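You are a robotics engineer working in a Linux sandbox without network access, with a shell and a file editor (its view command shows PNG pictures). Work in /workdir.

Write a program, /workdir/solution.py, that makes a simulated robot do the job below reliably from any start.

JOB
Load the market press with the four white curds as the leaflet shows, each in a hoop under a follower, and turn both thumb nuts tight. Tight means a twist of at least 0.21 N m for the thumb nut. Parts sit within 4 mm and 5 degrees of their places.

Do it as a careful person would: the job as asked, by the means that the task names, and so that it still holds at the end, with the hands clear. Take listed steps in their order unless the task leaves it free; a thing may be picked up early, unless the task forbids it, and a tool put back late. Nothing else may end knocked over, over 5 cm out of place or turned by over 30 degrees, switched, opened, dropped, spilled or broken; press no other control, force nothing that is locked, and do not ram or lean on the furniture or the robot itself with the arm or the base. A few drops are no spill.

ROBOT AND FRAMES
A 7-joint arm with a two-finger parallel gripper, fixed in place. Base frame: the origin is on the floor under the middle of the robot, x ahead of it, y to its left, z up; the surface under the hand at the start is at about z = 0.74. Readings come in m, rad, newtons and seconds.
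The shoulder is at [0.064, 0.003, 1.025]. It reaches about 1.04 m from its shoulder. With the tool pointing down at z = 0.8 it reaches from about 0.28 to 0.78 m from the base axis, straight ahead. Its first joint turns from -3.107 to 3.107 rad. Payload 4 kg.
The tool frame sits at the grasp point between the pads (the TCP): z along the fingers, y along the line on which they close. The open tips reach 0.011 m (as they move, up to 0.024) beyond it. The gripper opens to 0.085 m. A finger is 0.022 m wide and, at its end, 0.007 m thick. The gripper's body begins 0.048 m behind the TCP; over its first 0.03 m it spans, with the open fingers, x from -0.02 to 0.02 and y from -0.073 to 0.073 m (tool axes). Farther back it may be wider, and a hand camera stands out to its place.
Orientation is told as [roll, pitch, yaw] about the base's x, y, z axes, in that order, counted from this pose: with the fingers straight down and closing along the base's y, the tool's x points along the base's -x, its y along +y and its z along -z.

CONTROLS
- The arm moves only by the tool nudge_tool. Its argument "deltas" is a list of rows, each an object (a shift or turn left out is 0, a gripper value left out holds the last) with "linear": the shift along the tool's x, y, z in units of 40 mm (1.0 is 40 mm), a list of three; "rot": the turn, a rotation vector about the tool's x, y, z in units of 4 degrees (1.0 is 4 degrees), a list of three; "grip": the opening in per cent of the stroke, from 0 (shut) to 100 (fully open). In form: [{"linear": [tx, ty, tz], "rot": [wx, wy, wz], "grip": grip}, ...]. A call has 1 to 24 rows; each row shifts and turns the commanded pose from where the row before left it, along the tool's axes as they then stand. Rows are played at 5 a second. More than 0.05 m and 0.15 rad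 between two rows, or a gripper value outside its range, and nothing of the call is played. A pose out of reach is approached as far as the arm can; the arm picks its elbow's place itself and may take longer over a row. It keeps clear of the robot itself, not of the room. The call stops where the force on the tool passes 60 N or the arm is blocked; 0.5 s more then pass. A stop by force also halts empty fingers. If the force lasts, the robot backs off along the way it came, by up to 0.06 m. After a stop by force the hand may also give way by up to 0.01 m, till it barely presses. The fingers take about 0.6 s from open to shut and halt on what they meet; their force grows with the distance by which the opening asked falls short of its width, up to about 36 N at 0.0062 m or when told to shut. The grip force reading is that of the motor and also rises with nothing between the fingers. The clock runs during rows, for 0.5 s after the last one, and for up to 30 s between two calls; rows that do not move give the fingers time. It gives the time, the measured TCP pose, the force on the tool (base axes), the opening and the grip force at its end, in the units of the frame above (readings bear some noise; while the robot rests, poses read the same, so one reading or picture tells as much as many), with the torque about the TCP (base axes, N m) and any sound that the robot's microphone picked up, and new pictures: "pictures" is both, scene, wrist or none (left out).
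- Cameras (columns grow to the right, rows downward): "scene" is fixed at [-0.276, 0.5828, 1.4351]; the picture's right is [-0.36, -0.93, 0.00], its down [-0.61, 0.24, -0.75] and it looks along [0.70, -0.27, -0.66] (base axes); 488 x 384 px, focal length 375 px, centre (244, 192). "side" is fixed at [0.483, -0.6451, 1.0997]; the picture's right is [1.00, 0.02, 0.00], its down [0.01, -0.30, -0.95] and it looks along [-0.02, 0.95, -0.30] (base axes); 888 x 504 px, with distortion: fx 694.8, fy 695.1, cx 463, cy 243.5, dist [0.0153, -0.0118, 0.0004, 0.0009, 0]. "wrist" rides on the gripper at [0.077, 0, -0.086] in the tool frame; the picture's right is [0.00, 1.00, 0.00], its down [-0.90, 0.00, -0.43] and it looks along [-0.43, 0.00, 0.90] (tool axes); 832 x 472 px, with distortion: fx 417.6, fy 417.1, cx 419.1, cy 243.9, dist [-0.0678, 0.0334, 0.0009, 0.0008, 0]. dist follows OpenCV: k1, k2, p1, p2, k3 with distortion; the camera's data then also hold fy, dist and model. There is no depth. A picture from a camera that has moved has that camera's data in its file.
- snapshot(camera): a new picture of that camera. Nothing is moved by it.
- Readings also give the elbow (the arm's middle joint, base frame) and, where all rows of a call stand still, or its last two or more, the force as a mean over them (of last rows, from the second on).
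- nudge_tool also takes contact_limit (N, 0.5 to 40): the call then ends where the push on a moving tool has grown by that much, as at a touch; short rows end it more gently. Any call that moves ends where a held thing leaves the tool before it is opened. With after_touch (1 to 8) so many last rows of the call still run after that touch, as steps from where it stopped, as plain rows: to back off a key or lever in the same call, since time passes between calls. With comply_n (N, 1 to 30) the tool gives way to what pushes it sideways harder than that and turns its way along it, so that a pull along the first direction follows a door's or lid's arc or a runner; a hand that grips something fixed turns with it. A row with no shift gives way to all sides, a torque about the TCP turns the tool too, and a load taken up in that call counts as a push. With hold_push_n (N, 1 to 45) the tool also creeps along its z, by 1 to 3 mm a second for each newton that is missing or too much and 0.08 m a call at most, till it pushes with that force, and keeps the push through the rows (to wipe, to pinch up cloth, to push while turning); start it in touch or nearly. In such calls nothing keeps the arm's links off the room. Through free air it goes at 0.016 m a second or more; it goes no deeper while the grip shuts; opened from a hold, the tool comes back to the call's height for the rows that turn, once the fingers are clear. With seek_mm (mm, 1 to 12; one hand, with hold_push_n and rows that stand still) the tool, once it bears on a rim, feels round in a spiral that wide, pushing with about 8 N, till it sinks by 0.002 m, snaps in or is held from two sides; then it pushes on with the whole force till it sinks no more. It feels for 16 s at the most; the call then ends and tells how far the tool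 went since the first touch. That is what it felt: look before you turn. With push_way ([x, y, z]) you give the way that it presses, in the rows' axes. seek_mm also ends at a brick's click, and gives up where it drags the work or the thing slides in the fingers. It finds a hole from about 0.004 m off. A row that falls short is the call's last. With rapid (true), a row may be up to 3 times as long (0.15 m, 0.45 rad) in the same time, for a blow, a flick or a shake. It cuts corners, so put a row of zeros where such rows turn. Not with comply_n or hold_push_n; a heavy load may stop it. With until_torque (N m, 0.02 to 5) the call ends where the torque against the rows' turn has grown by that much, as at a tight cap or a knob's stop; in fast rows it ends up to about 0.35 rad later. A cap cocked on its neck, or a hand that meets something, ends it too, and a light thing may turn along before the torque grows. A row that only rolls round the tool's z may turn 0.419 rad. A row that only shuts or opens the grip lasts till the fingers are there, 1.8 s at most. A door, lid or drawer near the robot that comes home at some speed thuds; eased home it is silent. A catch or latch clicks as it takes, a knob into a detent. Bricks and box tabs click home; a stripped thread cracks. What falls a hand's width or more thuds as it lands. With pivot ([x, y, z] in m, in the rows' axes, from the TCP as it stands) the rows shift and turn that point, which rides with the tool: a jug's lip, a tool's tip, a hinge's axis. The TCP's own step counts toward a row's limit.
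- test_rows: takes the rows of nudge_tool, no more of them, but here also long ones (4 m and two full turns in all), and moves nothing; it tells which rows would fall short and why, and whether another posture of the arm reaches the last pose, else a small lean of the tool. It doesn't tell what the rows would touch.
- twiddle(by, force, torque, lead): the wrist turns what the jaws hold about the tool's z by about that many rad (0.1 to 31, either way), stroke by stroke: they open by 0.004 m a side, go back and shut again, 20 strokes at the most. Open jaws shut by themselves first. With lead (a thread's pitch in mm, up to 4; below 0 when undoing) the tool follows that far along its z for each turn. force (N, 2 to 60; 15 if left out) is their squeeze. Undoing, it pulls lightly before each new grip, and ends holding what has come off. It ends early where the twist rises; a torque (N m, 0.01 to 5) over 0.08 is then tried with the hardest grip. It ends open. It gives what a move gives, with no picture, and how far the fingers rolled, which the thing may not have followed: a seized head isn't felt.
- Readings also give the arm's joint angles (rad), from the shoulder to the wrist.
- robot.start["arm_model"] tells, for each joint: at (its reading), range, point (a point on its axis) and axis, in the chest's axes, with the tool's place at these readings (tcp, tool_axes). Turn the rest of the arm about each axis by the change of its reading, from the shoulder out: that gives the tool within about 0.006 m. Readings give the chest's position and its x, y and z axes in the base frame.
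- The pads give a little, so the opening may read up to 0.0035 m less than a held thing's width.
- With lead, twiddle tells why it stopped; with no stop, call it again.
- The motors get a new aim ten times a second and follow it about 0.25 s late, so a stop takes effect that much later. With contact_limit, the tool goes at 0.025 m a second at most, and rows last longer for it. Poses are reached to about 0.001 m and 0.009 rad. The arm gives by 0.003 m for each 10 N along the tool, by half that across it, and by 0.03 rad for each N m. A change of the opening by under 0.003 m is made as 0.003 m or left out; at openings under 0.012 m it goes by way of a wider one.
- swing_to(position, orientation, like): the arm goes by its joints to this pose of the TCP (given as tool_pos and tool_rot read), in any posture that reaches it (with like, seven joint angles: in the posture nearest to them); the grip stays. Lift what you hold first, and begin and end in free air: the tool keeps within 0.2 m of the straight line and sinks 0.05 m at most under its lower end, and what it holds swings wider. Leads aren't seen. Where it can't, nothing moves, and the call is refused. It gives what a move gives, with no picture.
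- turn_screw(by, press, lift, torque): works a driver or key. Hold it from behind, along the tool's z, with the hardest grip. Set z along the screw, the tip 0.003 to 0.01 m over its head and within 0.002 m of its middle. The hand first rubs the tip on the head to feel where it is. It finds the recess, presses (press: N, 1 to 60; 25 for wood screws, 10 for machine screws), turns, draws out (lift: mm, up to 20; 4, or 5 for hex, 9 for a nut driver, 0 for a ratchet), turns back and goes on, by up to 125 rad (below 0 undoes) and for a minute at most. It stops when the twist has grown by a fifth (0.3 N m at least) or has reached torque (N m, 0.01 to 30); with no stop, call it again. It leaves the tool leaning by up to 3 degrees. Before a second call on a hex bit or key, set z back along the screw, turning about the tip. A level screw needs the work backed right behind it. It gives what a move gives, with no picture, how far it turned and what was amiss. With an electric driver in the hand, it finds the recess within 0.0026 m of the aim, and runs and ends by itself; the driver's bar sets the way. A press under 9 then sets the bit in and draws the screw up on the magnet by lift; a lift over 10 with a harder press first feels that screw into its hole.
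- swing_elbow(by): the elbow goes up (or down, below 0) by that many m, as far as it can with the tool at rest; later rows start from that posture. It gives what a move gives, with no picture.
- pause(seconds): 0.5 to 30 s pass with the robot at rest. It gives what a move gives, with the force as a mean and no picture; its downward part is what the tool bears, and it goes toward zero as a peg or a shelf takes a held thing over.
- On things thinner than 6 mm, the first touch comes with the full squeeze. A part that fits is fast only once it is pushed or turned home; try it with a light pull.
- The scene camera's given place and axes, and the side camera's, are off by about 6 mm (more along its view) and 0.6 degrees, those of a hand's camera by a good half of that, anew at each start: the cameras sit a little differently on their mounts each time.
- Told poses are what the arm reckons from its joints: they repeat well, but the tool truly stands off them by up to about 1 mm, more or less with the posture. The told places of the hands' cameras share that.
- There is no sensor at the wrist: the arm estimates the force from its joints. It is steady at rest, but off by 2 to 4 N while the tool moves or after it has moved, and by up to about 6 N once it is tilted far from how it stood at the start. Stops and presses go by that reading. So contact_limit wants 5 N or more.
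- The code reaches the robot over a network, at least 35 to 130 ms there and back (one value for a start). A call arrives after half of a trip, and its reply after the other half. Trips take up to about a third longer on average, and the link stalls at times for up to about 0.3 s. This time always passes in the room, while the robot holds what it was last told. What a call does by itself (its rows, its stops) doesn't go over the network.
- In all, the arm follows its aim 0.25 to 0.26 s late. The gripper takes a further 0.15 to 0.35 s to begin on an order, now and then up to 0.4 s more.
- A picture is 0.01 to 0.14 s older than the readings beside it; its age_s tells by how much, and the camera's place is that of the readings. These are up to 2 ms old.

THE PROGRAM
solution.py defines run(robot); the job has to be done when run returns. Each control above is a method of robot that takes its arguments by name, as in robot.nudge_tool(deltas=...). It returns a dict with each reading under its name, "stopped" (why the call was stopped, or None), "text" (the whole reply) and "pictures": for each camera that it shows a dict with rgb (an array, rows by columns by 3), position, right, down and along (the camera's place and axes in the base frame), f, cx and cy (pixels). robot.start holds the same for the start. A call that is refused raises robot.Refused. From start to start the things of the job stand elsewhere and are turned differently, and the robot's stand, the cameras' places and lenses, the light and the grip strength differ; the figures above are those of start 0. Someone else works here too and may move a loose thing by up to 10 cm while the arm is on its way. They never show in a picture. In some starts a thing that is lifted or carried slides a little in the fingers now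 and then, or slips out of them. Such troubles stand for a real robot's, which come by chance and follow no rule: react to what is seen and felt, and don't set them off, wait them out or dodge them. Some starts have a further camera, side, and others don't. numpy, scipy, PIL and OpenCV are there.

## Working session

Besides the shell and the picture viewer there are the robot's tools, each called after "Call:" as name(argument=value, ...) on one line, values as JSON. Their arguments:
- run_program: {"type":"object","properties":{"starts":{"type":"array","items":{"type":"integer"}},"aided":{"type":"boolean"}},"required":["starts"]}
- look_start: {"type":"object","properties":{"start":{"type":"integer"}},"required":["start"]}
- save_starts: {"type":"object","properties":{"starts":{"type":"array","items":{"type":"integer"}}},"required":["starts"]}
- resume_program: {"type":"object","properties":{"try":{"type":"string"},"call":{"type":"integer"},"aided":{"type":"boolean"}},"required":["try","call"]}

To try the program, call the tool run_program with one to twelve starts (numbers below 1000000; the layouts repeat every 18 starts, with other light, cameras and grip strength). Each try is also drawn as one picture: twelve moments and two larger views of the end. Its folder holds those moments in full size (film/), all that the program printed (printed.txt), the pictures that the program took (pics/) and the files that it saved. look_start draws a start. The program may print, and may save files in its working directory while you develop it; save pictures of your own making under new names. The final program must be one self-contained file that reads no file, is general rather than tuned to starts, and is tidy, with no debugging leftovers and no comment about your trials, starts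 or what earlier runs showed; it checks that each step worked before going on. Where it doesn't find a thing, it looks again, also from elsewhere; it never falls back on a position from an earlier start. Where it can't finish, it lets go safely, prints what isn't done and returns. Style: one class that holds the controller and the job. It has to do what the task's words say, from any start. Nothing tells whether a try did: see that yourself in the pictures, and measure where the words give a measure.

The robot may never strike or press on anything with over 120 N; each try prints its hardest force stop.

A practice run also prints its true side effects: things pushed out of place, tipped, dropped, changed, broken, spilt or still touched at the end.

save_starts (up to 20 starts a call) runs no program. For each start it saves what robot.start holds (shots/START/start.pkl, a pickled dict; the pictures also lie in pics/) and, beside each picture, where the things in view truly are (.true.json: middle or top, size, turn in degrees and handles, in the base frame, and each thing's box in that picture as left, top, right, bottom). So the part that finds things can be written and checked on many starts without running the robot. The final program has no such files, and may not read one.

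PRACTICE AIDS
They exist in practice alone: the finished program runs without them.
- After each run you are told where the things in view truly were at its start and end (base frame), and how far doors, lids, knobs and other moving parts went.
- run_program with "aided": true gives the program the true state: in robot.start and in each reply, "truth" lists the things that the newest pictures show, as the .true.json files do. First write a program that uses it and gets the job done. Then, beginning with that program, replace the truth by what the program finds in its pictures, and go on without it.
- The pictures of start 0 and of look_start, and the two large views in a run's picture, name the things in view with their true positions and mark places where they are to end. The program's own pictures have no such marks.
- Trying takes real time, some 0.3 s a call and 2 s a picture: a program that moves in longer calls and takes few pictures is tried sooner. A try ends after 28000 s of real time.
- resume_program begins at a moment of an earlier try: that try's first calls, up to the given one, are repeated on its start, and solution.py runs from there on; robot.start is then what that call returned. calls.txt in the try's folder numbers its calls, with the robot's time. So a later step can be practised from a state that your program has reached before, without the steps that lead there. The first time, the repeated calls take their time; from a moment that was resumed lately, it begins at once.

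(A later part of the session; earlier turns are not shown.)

```bash
cd /workdir; grep -h "end real" runs/028_start*/log.txt; grep -v TRUE runs/028_start72/log.txt | cut -c1-240 | sed -n 9,60p
```

```text
[1500 1815s] end real 3936
[1557 1941s] end real 4456
[201 360s] end real 541
[1467 1941s] end real 4178
[1470 1871s] end real 4204
[1188 1600s] end real 3190
[1775 2041s] end real 4921
[1691 1968s] end real 4599
[1676 2111s] end real 4956
[1932 2436s] end real 5013
[1592 1974s] end real 4164
[1635 2037s] end real 4932
[26 39s] stand [-2.7  1.   0.2] [ 0. -0.  2.] 0.85
[26 39s] seen thumb nut [106 544 760] t0 1.02; thumb nut [109 483 760] t0 0.99; plank [684  38 757] t0 0.97; hoop [214 501 777] t0 0.95; bar [113 395 760] t0 0.94; plank [745 -23 757] t0 0.91; hoop [245 637 777] t0 0.90; hoop [347 583 774] 
[26 39s] ==== step 0 real 87
[30 66s] pic 8
[33 70s] pic 9
[33 70s] seen plank [684  37 757] t0 1.02; plank [745 -24 757] t0 0.90
[33 70s] grasp plank 0.63 0.0085 0.07100000000000001 [-0.06   0.67   0.772  0.847  0.    -0.   ] [0.023 0.    0.016] [0. 0. 0.]
[35 76s] grip 0.071 0.0713 0.1
[37 77s] pic 10
[37 77s] close [ 0.1 -0.4  0.2] [ 0. -0.  0.] 0.93 0.99
[39 81s] halt stopped in row 13: the force on the tool changed by as much as was asked; the commanded pose now lies on the row's line, as far along as the tool got [-0.8  0.2  7.1] [0.  0.2 0.2] [0.3, 2.6, 2.2] 0.0716
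[39 81s] MISHAP the hand met something on its way to the plank
[44 89s] pic 11
[47 92s] pic 12
[47 92s] seen plank [684  37 757] t0 0.94; plank [707 -30 756] t0 0.81; curd [541  -7 767] t25 0.79; curd [522  56 771] t7 0.68; curd [628  97 769] t0 0.67
[47 92s] grasp plank 1.87 0.0011 0.08 [ 0.035  0.608  0.778  0.752 -0.    -0.   ] [0.023 0.    0.021] [0. 0. 0.]
[49 99s] grip 0.08 0.0803 0.1
[51 100s] pic 13
[51 100s] close [-0.  -0.3  0.2] [0. 0. 0.] 0.96 1.0
[55 106s] pic 14
[55 106s] between [-0.1 -0.3 -0.4] [-0.1  0.4 -0.1] 1.0
[56 107s] grip 0.044 0.0447 2.0
[57 109s] grip 0.08 0.0803 0.1
[57 109s] MISHAP the fingers did not shut on the plank
[62 117s] pic 15
[65 121s] pic 16
[65 121s] seen plank [704 -26 757] t0 0.89; plank [685  36 757] t0 0.89; curd [543  -9 768] t17 0.83; curd [625  98 768] t12 0.68
[65 121s] grasp plank 3.44 0.0055 0.08 [-0.068  0.629  0.778  0.822  0.071  0.077] [0.023 0.    0.021] [0. 0. 0.]
[67 129s] grip 0.08 0.0803 0.1
[69 130s] pic 17
[69 130s] close [-0.  -0.3  0.1] [-0. -0. -0.] 0.92 0.97
[73 135s] pic 18
[73 135s] between [ 0.  -0.4 -0.1] [-0.2 -0.   0. ] 1.0
[74 137s] grip 0.044 0.0447 2.3
[75 139s] grip 0.08 0.0803 0.1
[75 139s] MISHAP the fingers did not shut on the plank
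[80 147s] pic 19
[83 150s] pic 20
[83 150s] seen plank [689  34 757] t0 0.93; plank [705 -28 757] t0 0.90; curd [544  -8 767] t7 0.65; curd [628  97 769] t0 0.63
[83 150s] grasp plank 3.58 0.0053 0.08 [-0.02   0.663  0.778 -2.367  0.075  0.073] [0.023 0.    0.021] [0. 0. 0.]
[86 160s] grip 0.08 0.0803 0.1
[88 161s] pic 21
[88 161s] close [0.6 0.  0.3] [-0.  -0.  -0.1] 0.89 0.96
[92 167s] pic 22
[92 167s] between [ 0.3  0.3 -0.4] [ 0.  -0.6  0.1] 1.0
[93 169s] grip 0.044 0.0508 22.3
[94 171s] grip 0.08 0.08 0.0
[94 171s] MISHAP the fingers did not shut on the plank
[99 182s] pic 23
[102 186s] pic 24
[102 186s] seen plank [687  37 757] t0 0.87; plank [704 -26 757] t0 0.85; curd [541  -6 768] t24 0.83; curd [626  98 768] t10 0.67
[102 186s] grasp plank 2.18 0.0011 0.08 [ 0.081  0.646  0.778 -2.469  0.    -0.   ] [0.023 0.    0.021] [0. 0. 0.]
```

```bash
cd /workdir; cat > tk.py <<'E'
import glob,re,sys,json,numpy as np
def parse(l):
    out={}
    for name,x,y,z,t in re.findall(r'(\w+) (-?[\d.]+),(-?[\d.]+),(\d+)/(\d+)',l):
        x,y,z=float(x),float(y),int(z); out[name[:2]+('U' if z>840 else 'L')+('' if name[:2] in('pl','ba') else '+' if x>0 else '-')]=(x-(0 if name[:2] in('pl','ba') else np.sign(x)*42),y,z,int(t))
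    return out
for f in sorted(glob.glob(f'runs/{sys.argv[1]}_start*/log.txt')):
    if sys.argv[2:] and f.split('start')[1].split('/')[0] not in sys.argv[2:]: continue
    print(f.split('/')[1]); cur=None; base=None
    for l in open(f):
        w=l.split(']',1)[-1].split()
        if not w: continue
        t=l.split()[1][:-1] if l[0]=='[' else ''
        if w[0]=='nut' and w[1].startswith('['): z=float(re.findall(r'[-\d.]+',l.split('nut')[1])[2])-950
        if w[0]=='open' and len(w)==3: cur='  %s N%s z%.1f a%s'%(t,w[1],z,w[2])
        if w[0]=='pinched': cur+=' p%s F%.0f:'%(w[1],float(w[4]))
        if w[0]=='turned': cur+=' %.0f(%.0f)'%(float(w[1]),100*float(w[2]))
        if w[0]=='released': cur+=' r%s/%s'%(w[1],w[2])
        if w[0]=='TRUE' and w[1]!='failed':
            p=parse(l)
            if w[1]=='built': base=p
            k=max(p,key=lambda k:np.hypot(*p[k][:2])); d={k:np.hypot(p[k][0]-base[k][0],p[k][1]-base[k][1]) for k in p if k in base}
            s='[off %s %.1f, moved %.1f, t%d, z%d]'%(k,np.hypot(*p[k][:2]),max(d.values()),max(v[3]%180 for v in p.values()),sum(p[k][2]-base[k][2] for k in d if k[:2]!='ho'))
            if w[1]=='step': print(cur,s)
            else: print('  ',t,w[1],s) if w[1] in('built','wait') else None
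            if w[1]=='wait': break
E
python3 tk.py 028
```

```text
028_start59
   1045s built [off foL+ 2.2, moved 0.0, t0, z0]
  1334s N0 z5.7 a-1.2 p-2.9 F18: 14(-4) 16(4) 15(0) 15(9) 16(3) 15(-3) r-3.0/-2.8 [off foL+ 2.2, moved 1.0, t0, z0]
  1366s N1 z5.3 a-14.7 p-14.7 F19: 6(2) 15(4) 15(2) 2(24) -0(-1) 0(-17) r8.2/7.9 [off foL+ 2.2, moved 1.0, t0, z0]
  1400s N0 z5.1 a-3.1 p-2.6 F19: 14(2) 15(9) 16(-7) 14(9) 1(13) 0(-30) -1(17) r-2.6/-3.2 [off foL+ 2.2, moved 1.0, t0, z0]
  1436s N1 z5.3 a8.6 p10.8 F19: 17(7) 15(-3) 15(-2) 14(3) 15(-2) 14(34) r9.8/10.5 [off foL+ 2.2, moved 1.0, t0, z0]
  1468s N0 z5.0 a-3.5 p-3.2 F19: 1(8) 15(-3) 15(2) 3(34) 0(-6) 0(-10) r-7.5/-7.9 [off foL- 2.3, moved 1.4, t0, z0]
  1502s N1 z5.1 a10.2 p10.2 F19: -0(16) 1(0) -1(23) r10.8/10.6 [off foL+ 2.2, moved 1.0, t0, z0]
   1543s wait [off foL+ 2.2, moved 1.0, t0, z0]
028_start62
   1156s built [off foU+ 2.6, moved 0.0, t0, z0]
  1466s N0 z5.3 a-14.5 p-13.1 F20: 8(1) 15(-6) 15(3) 15(2) 15(-2) 15(-7) 15(7) r9.0/7.6 [off hoU+ 2.5, moved 2.2, t0, z-4]
  1503s N1 z5.3 a1.5 p-0.0 F24: 4(8) 15(2) 15(0) 14(7) 15(-8) 6(17) 3(-4) 1(-8) 2(12) r14.8/14.6 [off cuU- 2.6, moved 2.1, t0, z-6]
  1546s N0 z4.9 a9.2 p9.0 F24: -0(5) 15(5) 16(9) 14(3) 15(1) 8(22) -0(1) -0(-1) 0(13) r0.7/1.1 [off foU- 2.7, moved 2.1, t0, z-4]
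  1588s N1 z5.2 a-14.1 p-14.3 F20: 17(14) 15(7) 14(23) 15(35) 1(14) 0(-8) 1(32) r12.6/12.6 [off cuU- 2.6, moved 1.5, t0, z-8]
  1626s N0 z4.8 a1.0 p0.4 F20: -1(-2) 0(1) -1(13) r1.4/1.1 [off cuU- 2.6, moved 1.4, t0, z-8]
   1666s wait [off cuU- 2.6, moved 1.4, t0, z-8]
028_start72
028_start73
   1248s built [off cuL+ 3.0, moved 0.0, t0, z0]
  1545s N0 z5.7 a-3.8 p-4.8 F17: 15(10) 15(15) 15(-2) 15(6) 16(1) 15(2) r-5.2/-4.7 [off cuL+ 3.0, moved 1.1, t0, z0]
  1579s N1 z5.4 a0.2 p-0.7 F18: 15(3) 15(-3) 15(8) 15(14) 15(5) 15(0) r-1.3/-2.4 [off cuL+ 3.0, moved 1.1, t0, z0]
  1612s N0 z5.2 a-5.2 p-5.9 F21: 15(9) 15(5) 15(15) 15(-7) 15(-2) 15(-8) r-6.2/-5.2 [off cuL+ 3.0, moved 1.1, t0, z-1]
  1648s N1 z5.0 a-1.0 p-1.4 F20: 15(2) 15(14) 15(4) 16(0) 14(6) 15(12) r-0.4/-1.1 [off cuL+ 3.0, moved 1.5, t0, z-3]
  1684s N0 z5.1 a-5.8 p-5.7 F21: 15(6) 15(-8) 15(1) 15(3) 15(4) 15(0) r-5.6/-5.8 [off cuL+ 3.0, moved 1.1, t0, z-4]
  1718s N1 z4.9 a-0.6 p-1.1 F21: 15(1) 15(10) 15(1) 14(20) 15(15) 2(27) 0(-6) 0(4) r12.0/12.8 [off cuL+ 3.0, moved 2.0, t0, z-4]
  1758s N0 z4.3 a-6.0 p-6.0 F20: 15(7) 15(16) 15(20) 15(12) 15(0) 2(22) -1(7) -0(-5) r7.9/7.7 [off foL+ 4.1, moved 2.8, t0, z-4]
  1797s N1 z4.5 a13.0 p13.2 F27: 1(9) -1(-5) 1(11) r12.0/12.4 [off foL+ 4.1, moved 2.8, t0, z-4]
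   1839s wait [off foL+ 4.1, moved 2.8, t0, z-4]
028_start74
   1249s built [off cuU+ 3.1, moved 0.0, t0, z0]
  1552s N0 z5.5 a9.8 p9.3 F24: 15(-24) 16(-21) 15(-7) 15(-14) 16(-7) 13(-3) r9.7/10.3 [off cuU+ 3.1, moved 1.4, t0, z0]
  1584s N1 z5.3 a0.2 p0.7 F17: 8(-27) 15(-4) 16(-16) 14(-6) 15(-5) 15(-15) 15(-3) r-7.4/-6.8 [off cuU+ 2.4, moved 2.0, t0, z-3]
  1618s N0 z5.1 a10.4 p9.8 F25: 15(-15) 13(-13) 1(-3) 15(-7) 14(-9) 14(5) 15(-13) r13.0/13.4 [off cuU+ 2.4, moved 2.2, t0, z-3]
  1655s N1 z5.3 a-6.7 p-7.2 F25: 0(-11) 15(-2) 14(-1) 14(1) 11(11) 3(-23) 0(-35) 2(8) r-6.7/-6.6 [off cuU- 2.3, moved 3.1, t0, z-3]
  1692s N0 z4.7 a12.6 p12.5 F25: 2(-7) 15(-5) 15(-28) 14(-10) 10(-5) 13(-8) 12(1) 1(7) -0(-23) 1(-7) r-9.6/-9.4 [off cuU+ 2.4, moved 3.1, t0, z-4]
  1734s N1 z4.9 a-6.4 p-7.3 F25: 9(-8) 0(-6) 0(0) 4(6) r9.2/8.7 [off cuU+ 2.4, moved 3.1, t1, z-4]
   1776s wait [off cuU+ 2.4, moved 3.1, t1, z-4]
028_start75
   1120s built [off foL+ 2.5, moved 0.0, t0, z0]
  1432s N0 z5.3 a6.0 p6.3 F24: 14(-15) 15(-13) 6(-27) 3(-13) -1(3) 2(-10) r-2.8/-2.2 [off hoL+ 2.0, moved 0.7, t0, z0]
  1466s N1 z5.6 a3.5 p3.6 F16: -0(6) -0(-5) 1(-3) r3.3/3.3 [off foL+ 2.5, moved 1.0, t0, z0]
   1506s wait [off foL+ 2.5, moved 1.0, t0, z0]
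028_start78
   1106s built [off cuL- 3.7, moved 0.0, t0, z0]
  1366s N0 z5.9 a3.1 p2.1 F18: -7(2) 15(1) 15(-15) 15(-2) 15(6) 15(8) 16(-5) 15(-1) r-5.8/-5.4 [off cuL- 3.7, moved 1.0, t0, z0]
  1402s N1 z6.2 a8.9 p15.0 F16: 15(1) 15(-7) 15(3) 15(-2) 16(10) 16(2) r14.5/-15.0 [off cuL- 3.7, moved 1.0, t0, z0]
  1434s N0 z5.6 a-5.7 p-6.4 F22: 15(7) 15(7) 15(-2) 16(7) 14(0) 16(3) r-7.7/-8.9 [off cuL- 3.7, moved 1.0, t0, z0]
  1467s N1 z6.0 a-14.7 p-14.9 F15: 14(-10) 15(-6) 15(-7) 15(1) 15(9) 16(-4) r14.4/-14.9 [off cuL- 3.7, moved 1.0, t0, z0]
  1501s N0 z5.0 a-8.4 p-8.4 F21: 15(4) 15(-5) 16(0) 15(-4) 15(5) 15(5) r-9.9/-10.5 [off cuL- 3.7, moved 2.3, t0, z-1]
  1533s N1 z5.6 a-14.4 p-14.2 F12: 15(5) 15(5) 15(-1) 15(5) 15(16) 16(-2) r14.8/-14.6 [off cuL- 3.7, moved 2.3, t0, z-3]
  1568s N0 z4.9 a-9.7 p-10.5 F22: 15(-5) 16(2) 15(10) 0(2) -0(0) 10(17) 14(7) 15(5) 1(3) 4(4) 15(6) r3.5/3.3 [off cuL- 3.7, moved 2.3, t0, z-2]
  1612s N1 z5.4 a-14.1 p-13.9 F15: 15(3) 15(5) 15(10) 16(7) 15(-6) 16(4) r-15.0/-14.0 [off cuL- 3.7, moved 2.3, t0, z-2]
  1645s N0 z4.7 a3.9 p3.7 F18: 8(20) 15(12) 16(-1) 15(16) 16(9) 15(9) 15(13) r-4.5/-3.8 [off cuL- 3.7, moved 3.2, t0, z-3]
  1682s N1 z5.4 a-13.5 p-13.9 F18: 15(6) -0(23) 1(-11) -0(0) r0.8/0.7 [off cuL- 3.7, moved 3.2, t0, z-3]
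  1713s N0 z4.4 a-3.6 p-3.9 F22: 2(3) 6(14) 0(8) -1(-20) 1(19) r-11.9/-11.5 [off foU+ 3.0, moved 5.0, t0, z-3]
   1759s wait [off foU+ 3.0, moved 5.0, t0, z-3]
028_start79
   1057s built [off cuL+ 1.9, moved 0.0, t0, z0]
  1352s N0 z5.0 a3.1 p2.5 F25: 14(-3) 15(2) 15(17) 15(22) 15(3) 15(6) r2.7/2.6 [off cuL+ 1.9, moved 1.3, t0, z0]
  1384s N1 z5.1 a-0.6 p-1.0 F24: 15(9) 15(28) 15(-4) 14(9) 14(-8) 6(3) 15(10) r-4.5/-2.7 [off foU- 2.2, moved 2.2, t0, z0]
  1418s N0 z5.0 a3.8 p2.6 F25: 14(20) 15(20) 15(10) 15(10) 15(9) 12(6) r6.4/6.3 [off foU- 2.2, moved 2.2, t0, z-3]
  1451s N1 z4.8 a-3.1 p-3.2 F24: 14(24) 2(11) 15(5) 15(-4) 15(7) 15(3) 15(11) r-4.0/-2.5 [off baU 2.3, moved 2.2, t0, z-4]
  1486s N0 z4.8 a7.3 p6.9 F25: 14(16) 0(10) 9(10) 13(19) 14(20) 1(7) 0(-1) -0(21) r-15.0/14.4 [off foU- 2.2, moved 2.2, t0, z-4]
  1522s N1 z4.8 a-2.7 p-3.1 F24: 0(21) 14(20) 15(5) 15(10) 2(31) 0(5) -2(7) r11.1/10.5 [off baU 2.3, moved 2.2, t0, z-5]
  1558s N0 z4.3 a15.0 p14.8 F24: 15(-7) 15(-6) 11(11) -0(-15) 1(34) 0(28) r3.8/3.7 [off baU 2.3, moved 2.3, t0, z-4]
  1590s N1 z4.6 a10.4 p10.4 F25: 0(13) 14(7) 13(20) -0(23) 0(5) 0(31) r11.9/12.1 [off baU 2.3, moved 2.2, t0, z-5]
  1623s N0 z4.4 a4.8 p3.6 F25: 14(-2) 0(-3) -0(26) 12(23) -0(22) 0(12) -0(34) r7.7/7.6 [off baU 2.3, moved 2.3, t0, z-5]
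  1661s N1 z4.5 a13.0 p12.0 F16: -0(22) -1(-4) 0(30) r12.3/12.2 [off baU 2.3, moved 2.3, t0, z-4]
   1702s wait [off baU 2.3, moved 2.3, t0, z-4]
028_start82
   1155s built [off cuL+ 3.3, moved 0.0, t0, z0]
  1472s N0 z5.4 a-2.6 p-9.7 F38: 16(9) 15(-6) 15(5) 16(-4) 15(-5) 15(9) r-10.3/-10.3 [off cuL+ 2.4, moved 2.0, t0, z-2]
  1510s N1 z5.3 a-11.2 p-11.6 F42: 14(1) 16(1) 14(-3) 15(3) 15(6) 14(1) r-10.3/-9.2 [off cuL+ 2.4, moved 2.3, t0, z-3]
  1551s N0 z5.1 a-10.7 p-9.1 F33: 16(4) 14(12) 15(9) 16(-12) 14(13) 15(-8) r-8.7/-8.1 [off cuL+ 2.4, moved 2.3, t0, z-3]
  1589s N1 z4.9 a-9.5 p-9.3 F42: 2(4) 16(3) 14(29) 15(17) 14(-3) 15(21) 8(16) 10(32) 8(10) 2(-18) -0(15) 19(13) r-11.9/-11.8 [off cuU+ 3.7, moved 4.2, t1, z-8]
  1647s N0 z4.7 a-9.1 p-8.3 F34: 1(23) -1(-14) 1(29) r-9.7/-9.9 [off cuU+ 3.7, moved 4.2, t1, z-7]
  1681s N1 z4.7 a-10.5 p-11.3 F34: 13(10) 16(2) 15(19) 0(37) -0(-3) 1(38) r3.5/4.2 [off cuL+ 3.3, moved 3.3, t1, z-8]
  1720s N0 z4.6 a-9.9 p-8.3 F34: 16(-9) 14(-7) 16(-1) 15(5) 9(40) 0(0) -0(-25) 0(25) r11.4/11.2 [off cuL+ 3.3, moved 3.3, t0, z-8]
  1763s N1 z4.9 a4.1 p4.3 F33: -1(22) 2(-6) -1(47) r4.3/4.4 [off cuL+ 3.3, moved 3.3, t0, z-8]
   1805s wait [off cuL+ 3.3, moved 3.3, t0, z-8]
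028_start83
   1616s built [off foL+ 2.8, moved 0.0, t0, z0]
  1917s N0 z6.1 a-5.9 p-5.5 F27: 15(13) 15(-22) 15(5) 15(8) 16(7) 14(14) r-5.4/-5.0 [off cuL+ 2.5, moved 2.2, t0, z-9]
  1950s N1 z5.8 a11.1 p11.4 F28: 15(27) 15(6) 15(-6) 14(-10) 15(3) 15(1) r11.5/11.1 [off cuL+ 2.5, moved 2.2, t0, z-9]
  1984s N0 z5.8 a-5.5 p-5.1 F28: 15(1) 15(-5) 15(-4) 15(8) 15(1) 15(0) r-5.1/-4.4 [off cuL+ 2.5, moved 2.2, t0, z-9]
  2018s N1 z5.4 a11.2 p11.1 F28: 15(-13) 15(-1) 15(-1) 16(-1) 14(4) 15(4) r11.6/11.2 [off cuL+ 2.5, moved 2.2, t0, z-9]
  2051s N0 z5.2 a-5.0 p-4.7 F28: 15(14) 14(-14) 15(10) 15(-3) 14(-20) 15(9) r-3.6/-3.6 [off cuL+ 2.5, moved 2.2, t0, z-7]
  2084s N1 z5.2 a11.3 p11.5 F28: 13(0) 0(-22) -0(18) -0(-2) r-1.6/-1.5 [off cuL+ 2.5, moved 2.2, t0, z0]
  2114s N0 z5.7 a-3.8 p-3.6 F27: -0(-7) 0(16) -0(-7) r-3.7/-3.5 [off cuL+ 2.5, moved 2.2, t0, z0]
   2155s wait [off cuL+ 2.5, moved 2.2, t0, z0]
028_start85
   1142s built [off cuL+ 2.1, moved 0.0, t0, z0]
  1431s N0 z5.3 a11.6 p11.0 F21: 15(-17) 15(-10) 15(-22) 15(-13) 15(4) 14(-16) r11.5/11.2 [off cuL+ 2.1, moved 1.0, t0, z0]
  1464s N1 z5.3 a-10.9 p-12.0 F19: 5(-15) 15(-21) 15(-14) 15(-15) 15(-12) 15(-8) 15(13) r13.3/14.0 [off cuL+ 2.1, moved 1.0, t0, z0]
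  1501s N0 z5.1 a11.9 p11.3 F22: 13(-12) 5(2) 13(-27) 14(-19) 16(6) 1(0) 1(-18) -1(19) r10.4/11.5 [off cuL+ 2.1, moved 1.0, t0, z0]
  1540s N1 z4.8 a11.8 p12.3 F23: -1(0) 15(-9) 14(-23) 15(-13) 15(-16) 1(18) -1(-15) 1(22) r14.0/13.2 [off cuL+ 2.1, moved 1.0, t0, z0]
  1580s N0 z4.9 a11.1 p10.2 F23: 15(-5) 14(-15) 12(10) 0(-20) 0(11) 0(21) r-2.3/-2.0 [off cuL+ 2.1, moved 1.0, t0, z0]
  1614s N1 z4.7 a13.4 p13.8 F23: -0(-11) 13(-23) 4(-13) 15(1) 15(-29) 12(10) -2(23) 0(-29) 0(11) r-12.9/-12.7 [off cuL+ 2.1, moved 1.4, t0, z-1]
  1655s N0 z4.8 a-1.8 p-2.1 F23: -0(-3) 1(1) -1(-1) r-1.8/-1.9 [off cuL+ 2.1, moved 1.0, t0, z-1]
   1695s wait [off cuL+ 2.1, moved 1.0, t0, z-1]
028_start88
   1188s built [off cuL- 2.6, moved 0.0, t0, z0]
  1495s N0 z5.6 a-8.4 p-8.3 F18: 14(0) 15(-9) 15(7) 15(12) 14(-6) 12(15) r-4.3/-6.9 [off cuL- 2.6, moved 1.4, t0, z0]
  1528s N1 z6.0 a-1.1 p-0.9 F22: 7(-5) 14(-12) 15(8) 15(1) 16(12) 16(-4) 15(9) r-7.8/-7.3 [off cuL- 2.6, moved 1.5, t0, z-3]
  1564s N0 z5.3 a-7.9 p-8.0 F18: 15(6) 15(25) 15(27) 14(20) 15(-3) 13(4) r-4.3/-6.5 [off cuL- 2.6, moved 1.5, t0, z-3]
  1598s N1 z5.3 a-7.2 p-7.6 F22: -0(-2) 14(14) 15(5) 15(14) 16(6) 15(34) 14(24) r-6.5/-5.7 [off cuL- 2.6, moved 1.4, t0, z-3]
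  1636s N0 z5.6 a-6.8 p-6.9 F14: 15(15) 15(29) 12(17) 16(3) 14(24) 20(18) r-8.0/7.9 [off cuL- 2.6, moved 4.2, t179, z-4]
  1671s N1 z4.9 a-6.1 p-6.4 F21: 10(14) 4(10) 15(10) 15(-7) 16(14) 15(3) 1(4) -1(-5) 0(14) r7.7/6.3 [off hoL- 3.7, moved 5.1, t3, z-5]
  1714s N0 z5.6 a8.4 p8.5 F22: -0(-13) -0(-6) 1(9) r7.5/10.3 [off cuL- 5.3, moved 4.5, t3, z-4]
   1754s wait [off cuL- 4.4, moved 4.5, t3, z-5]
```

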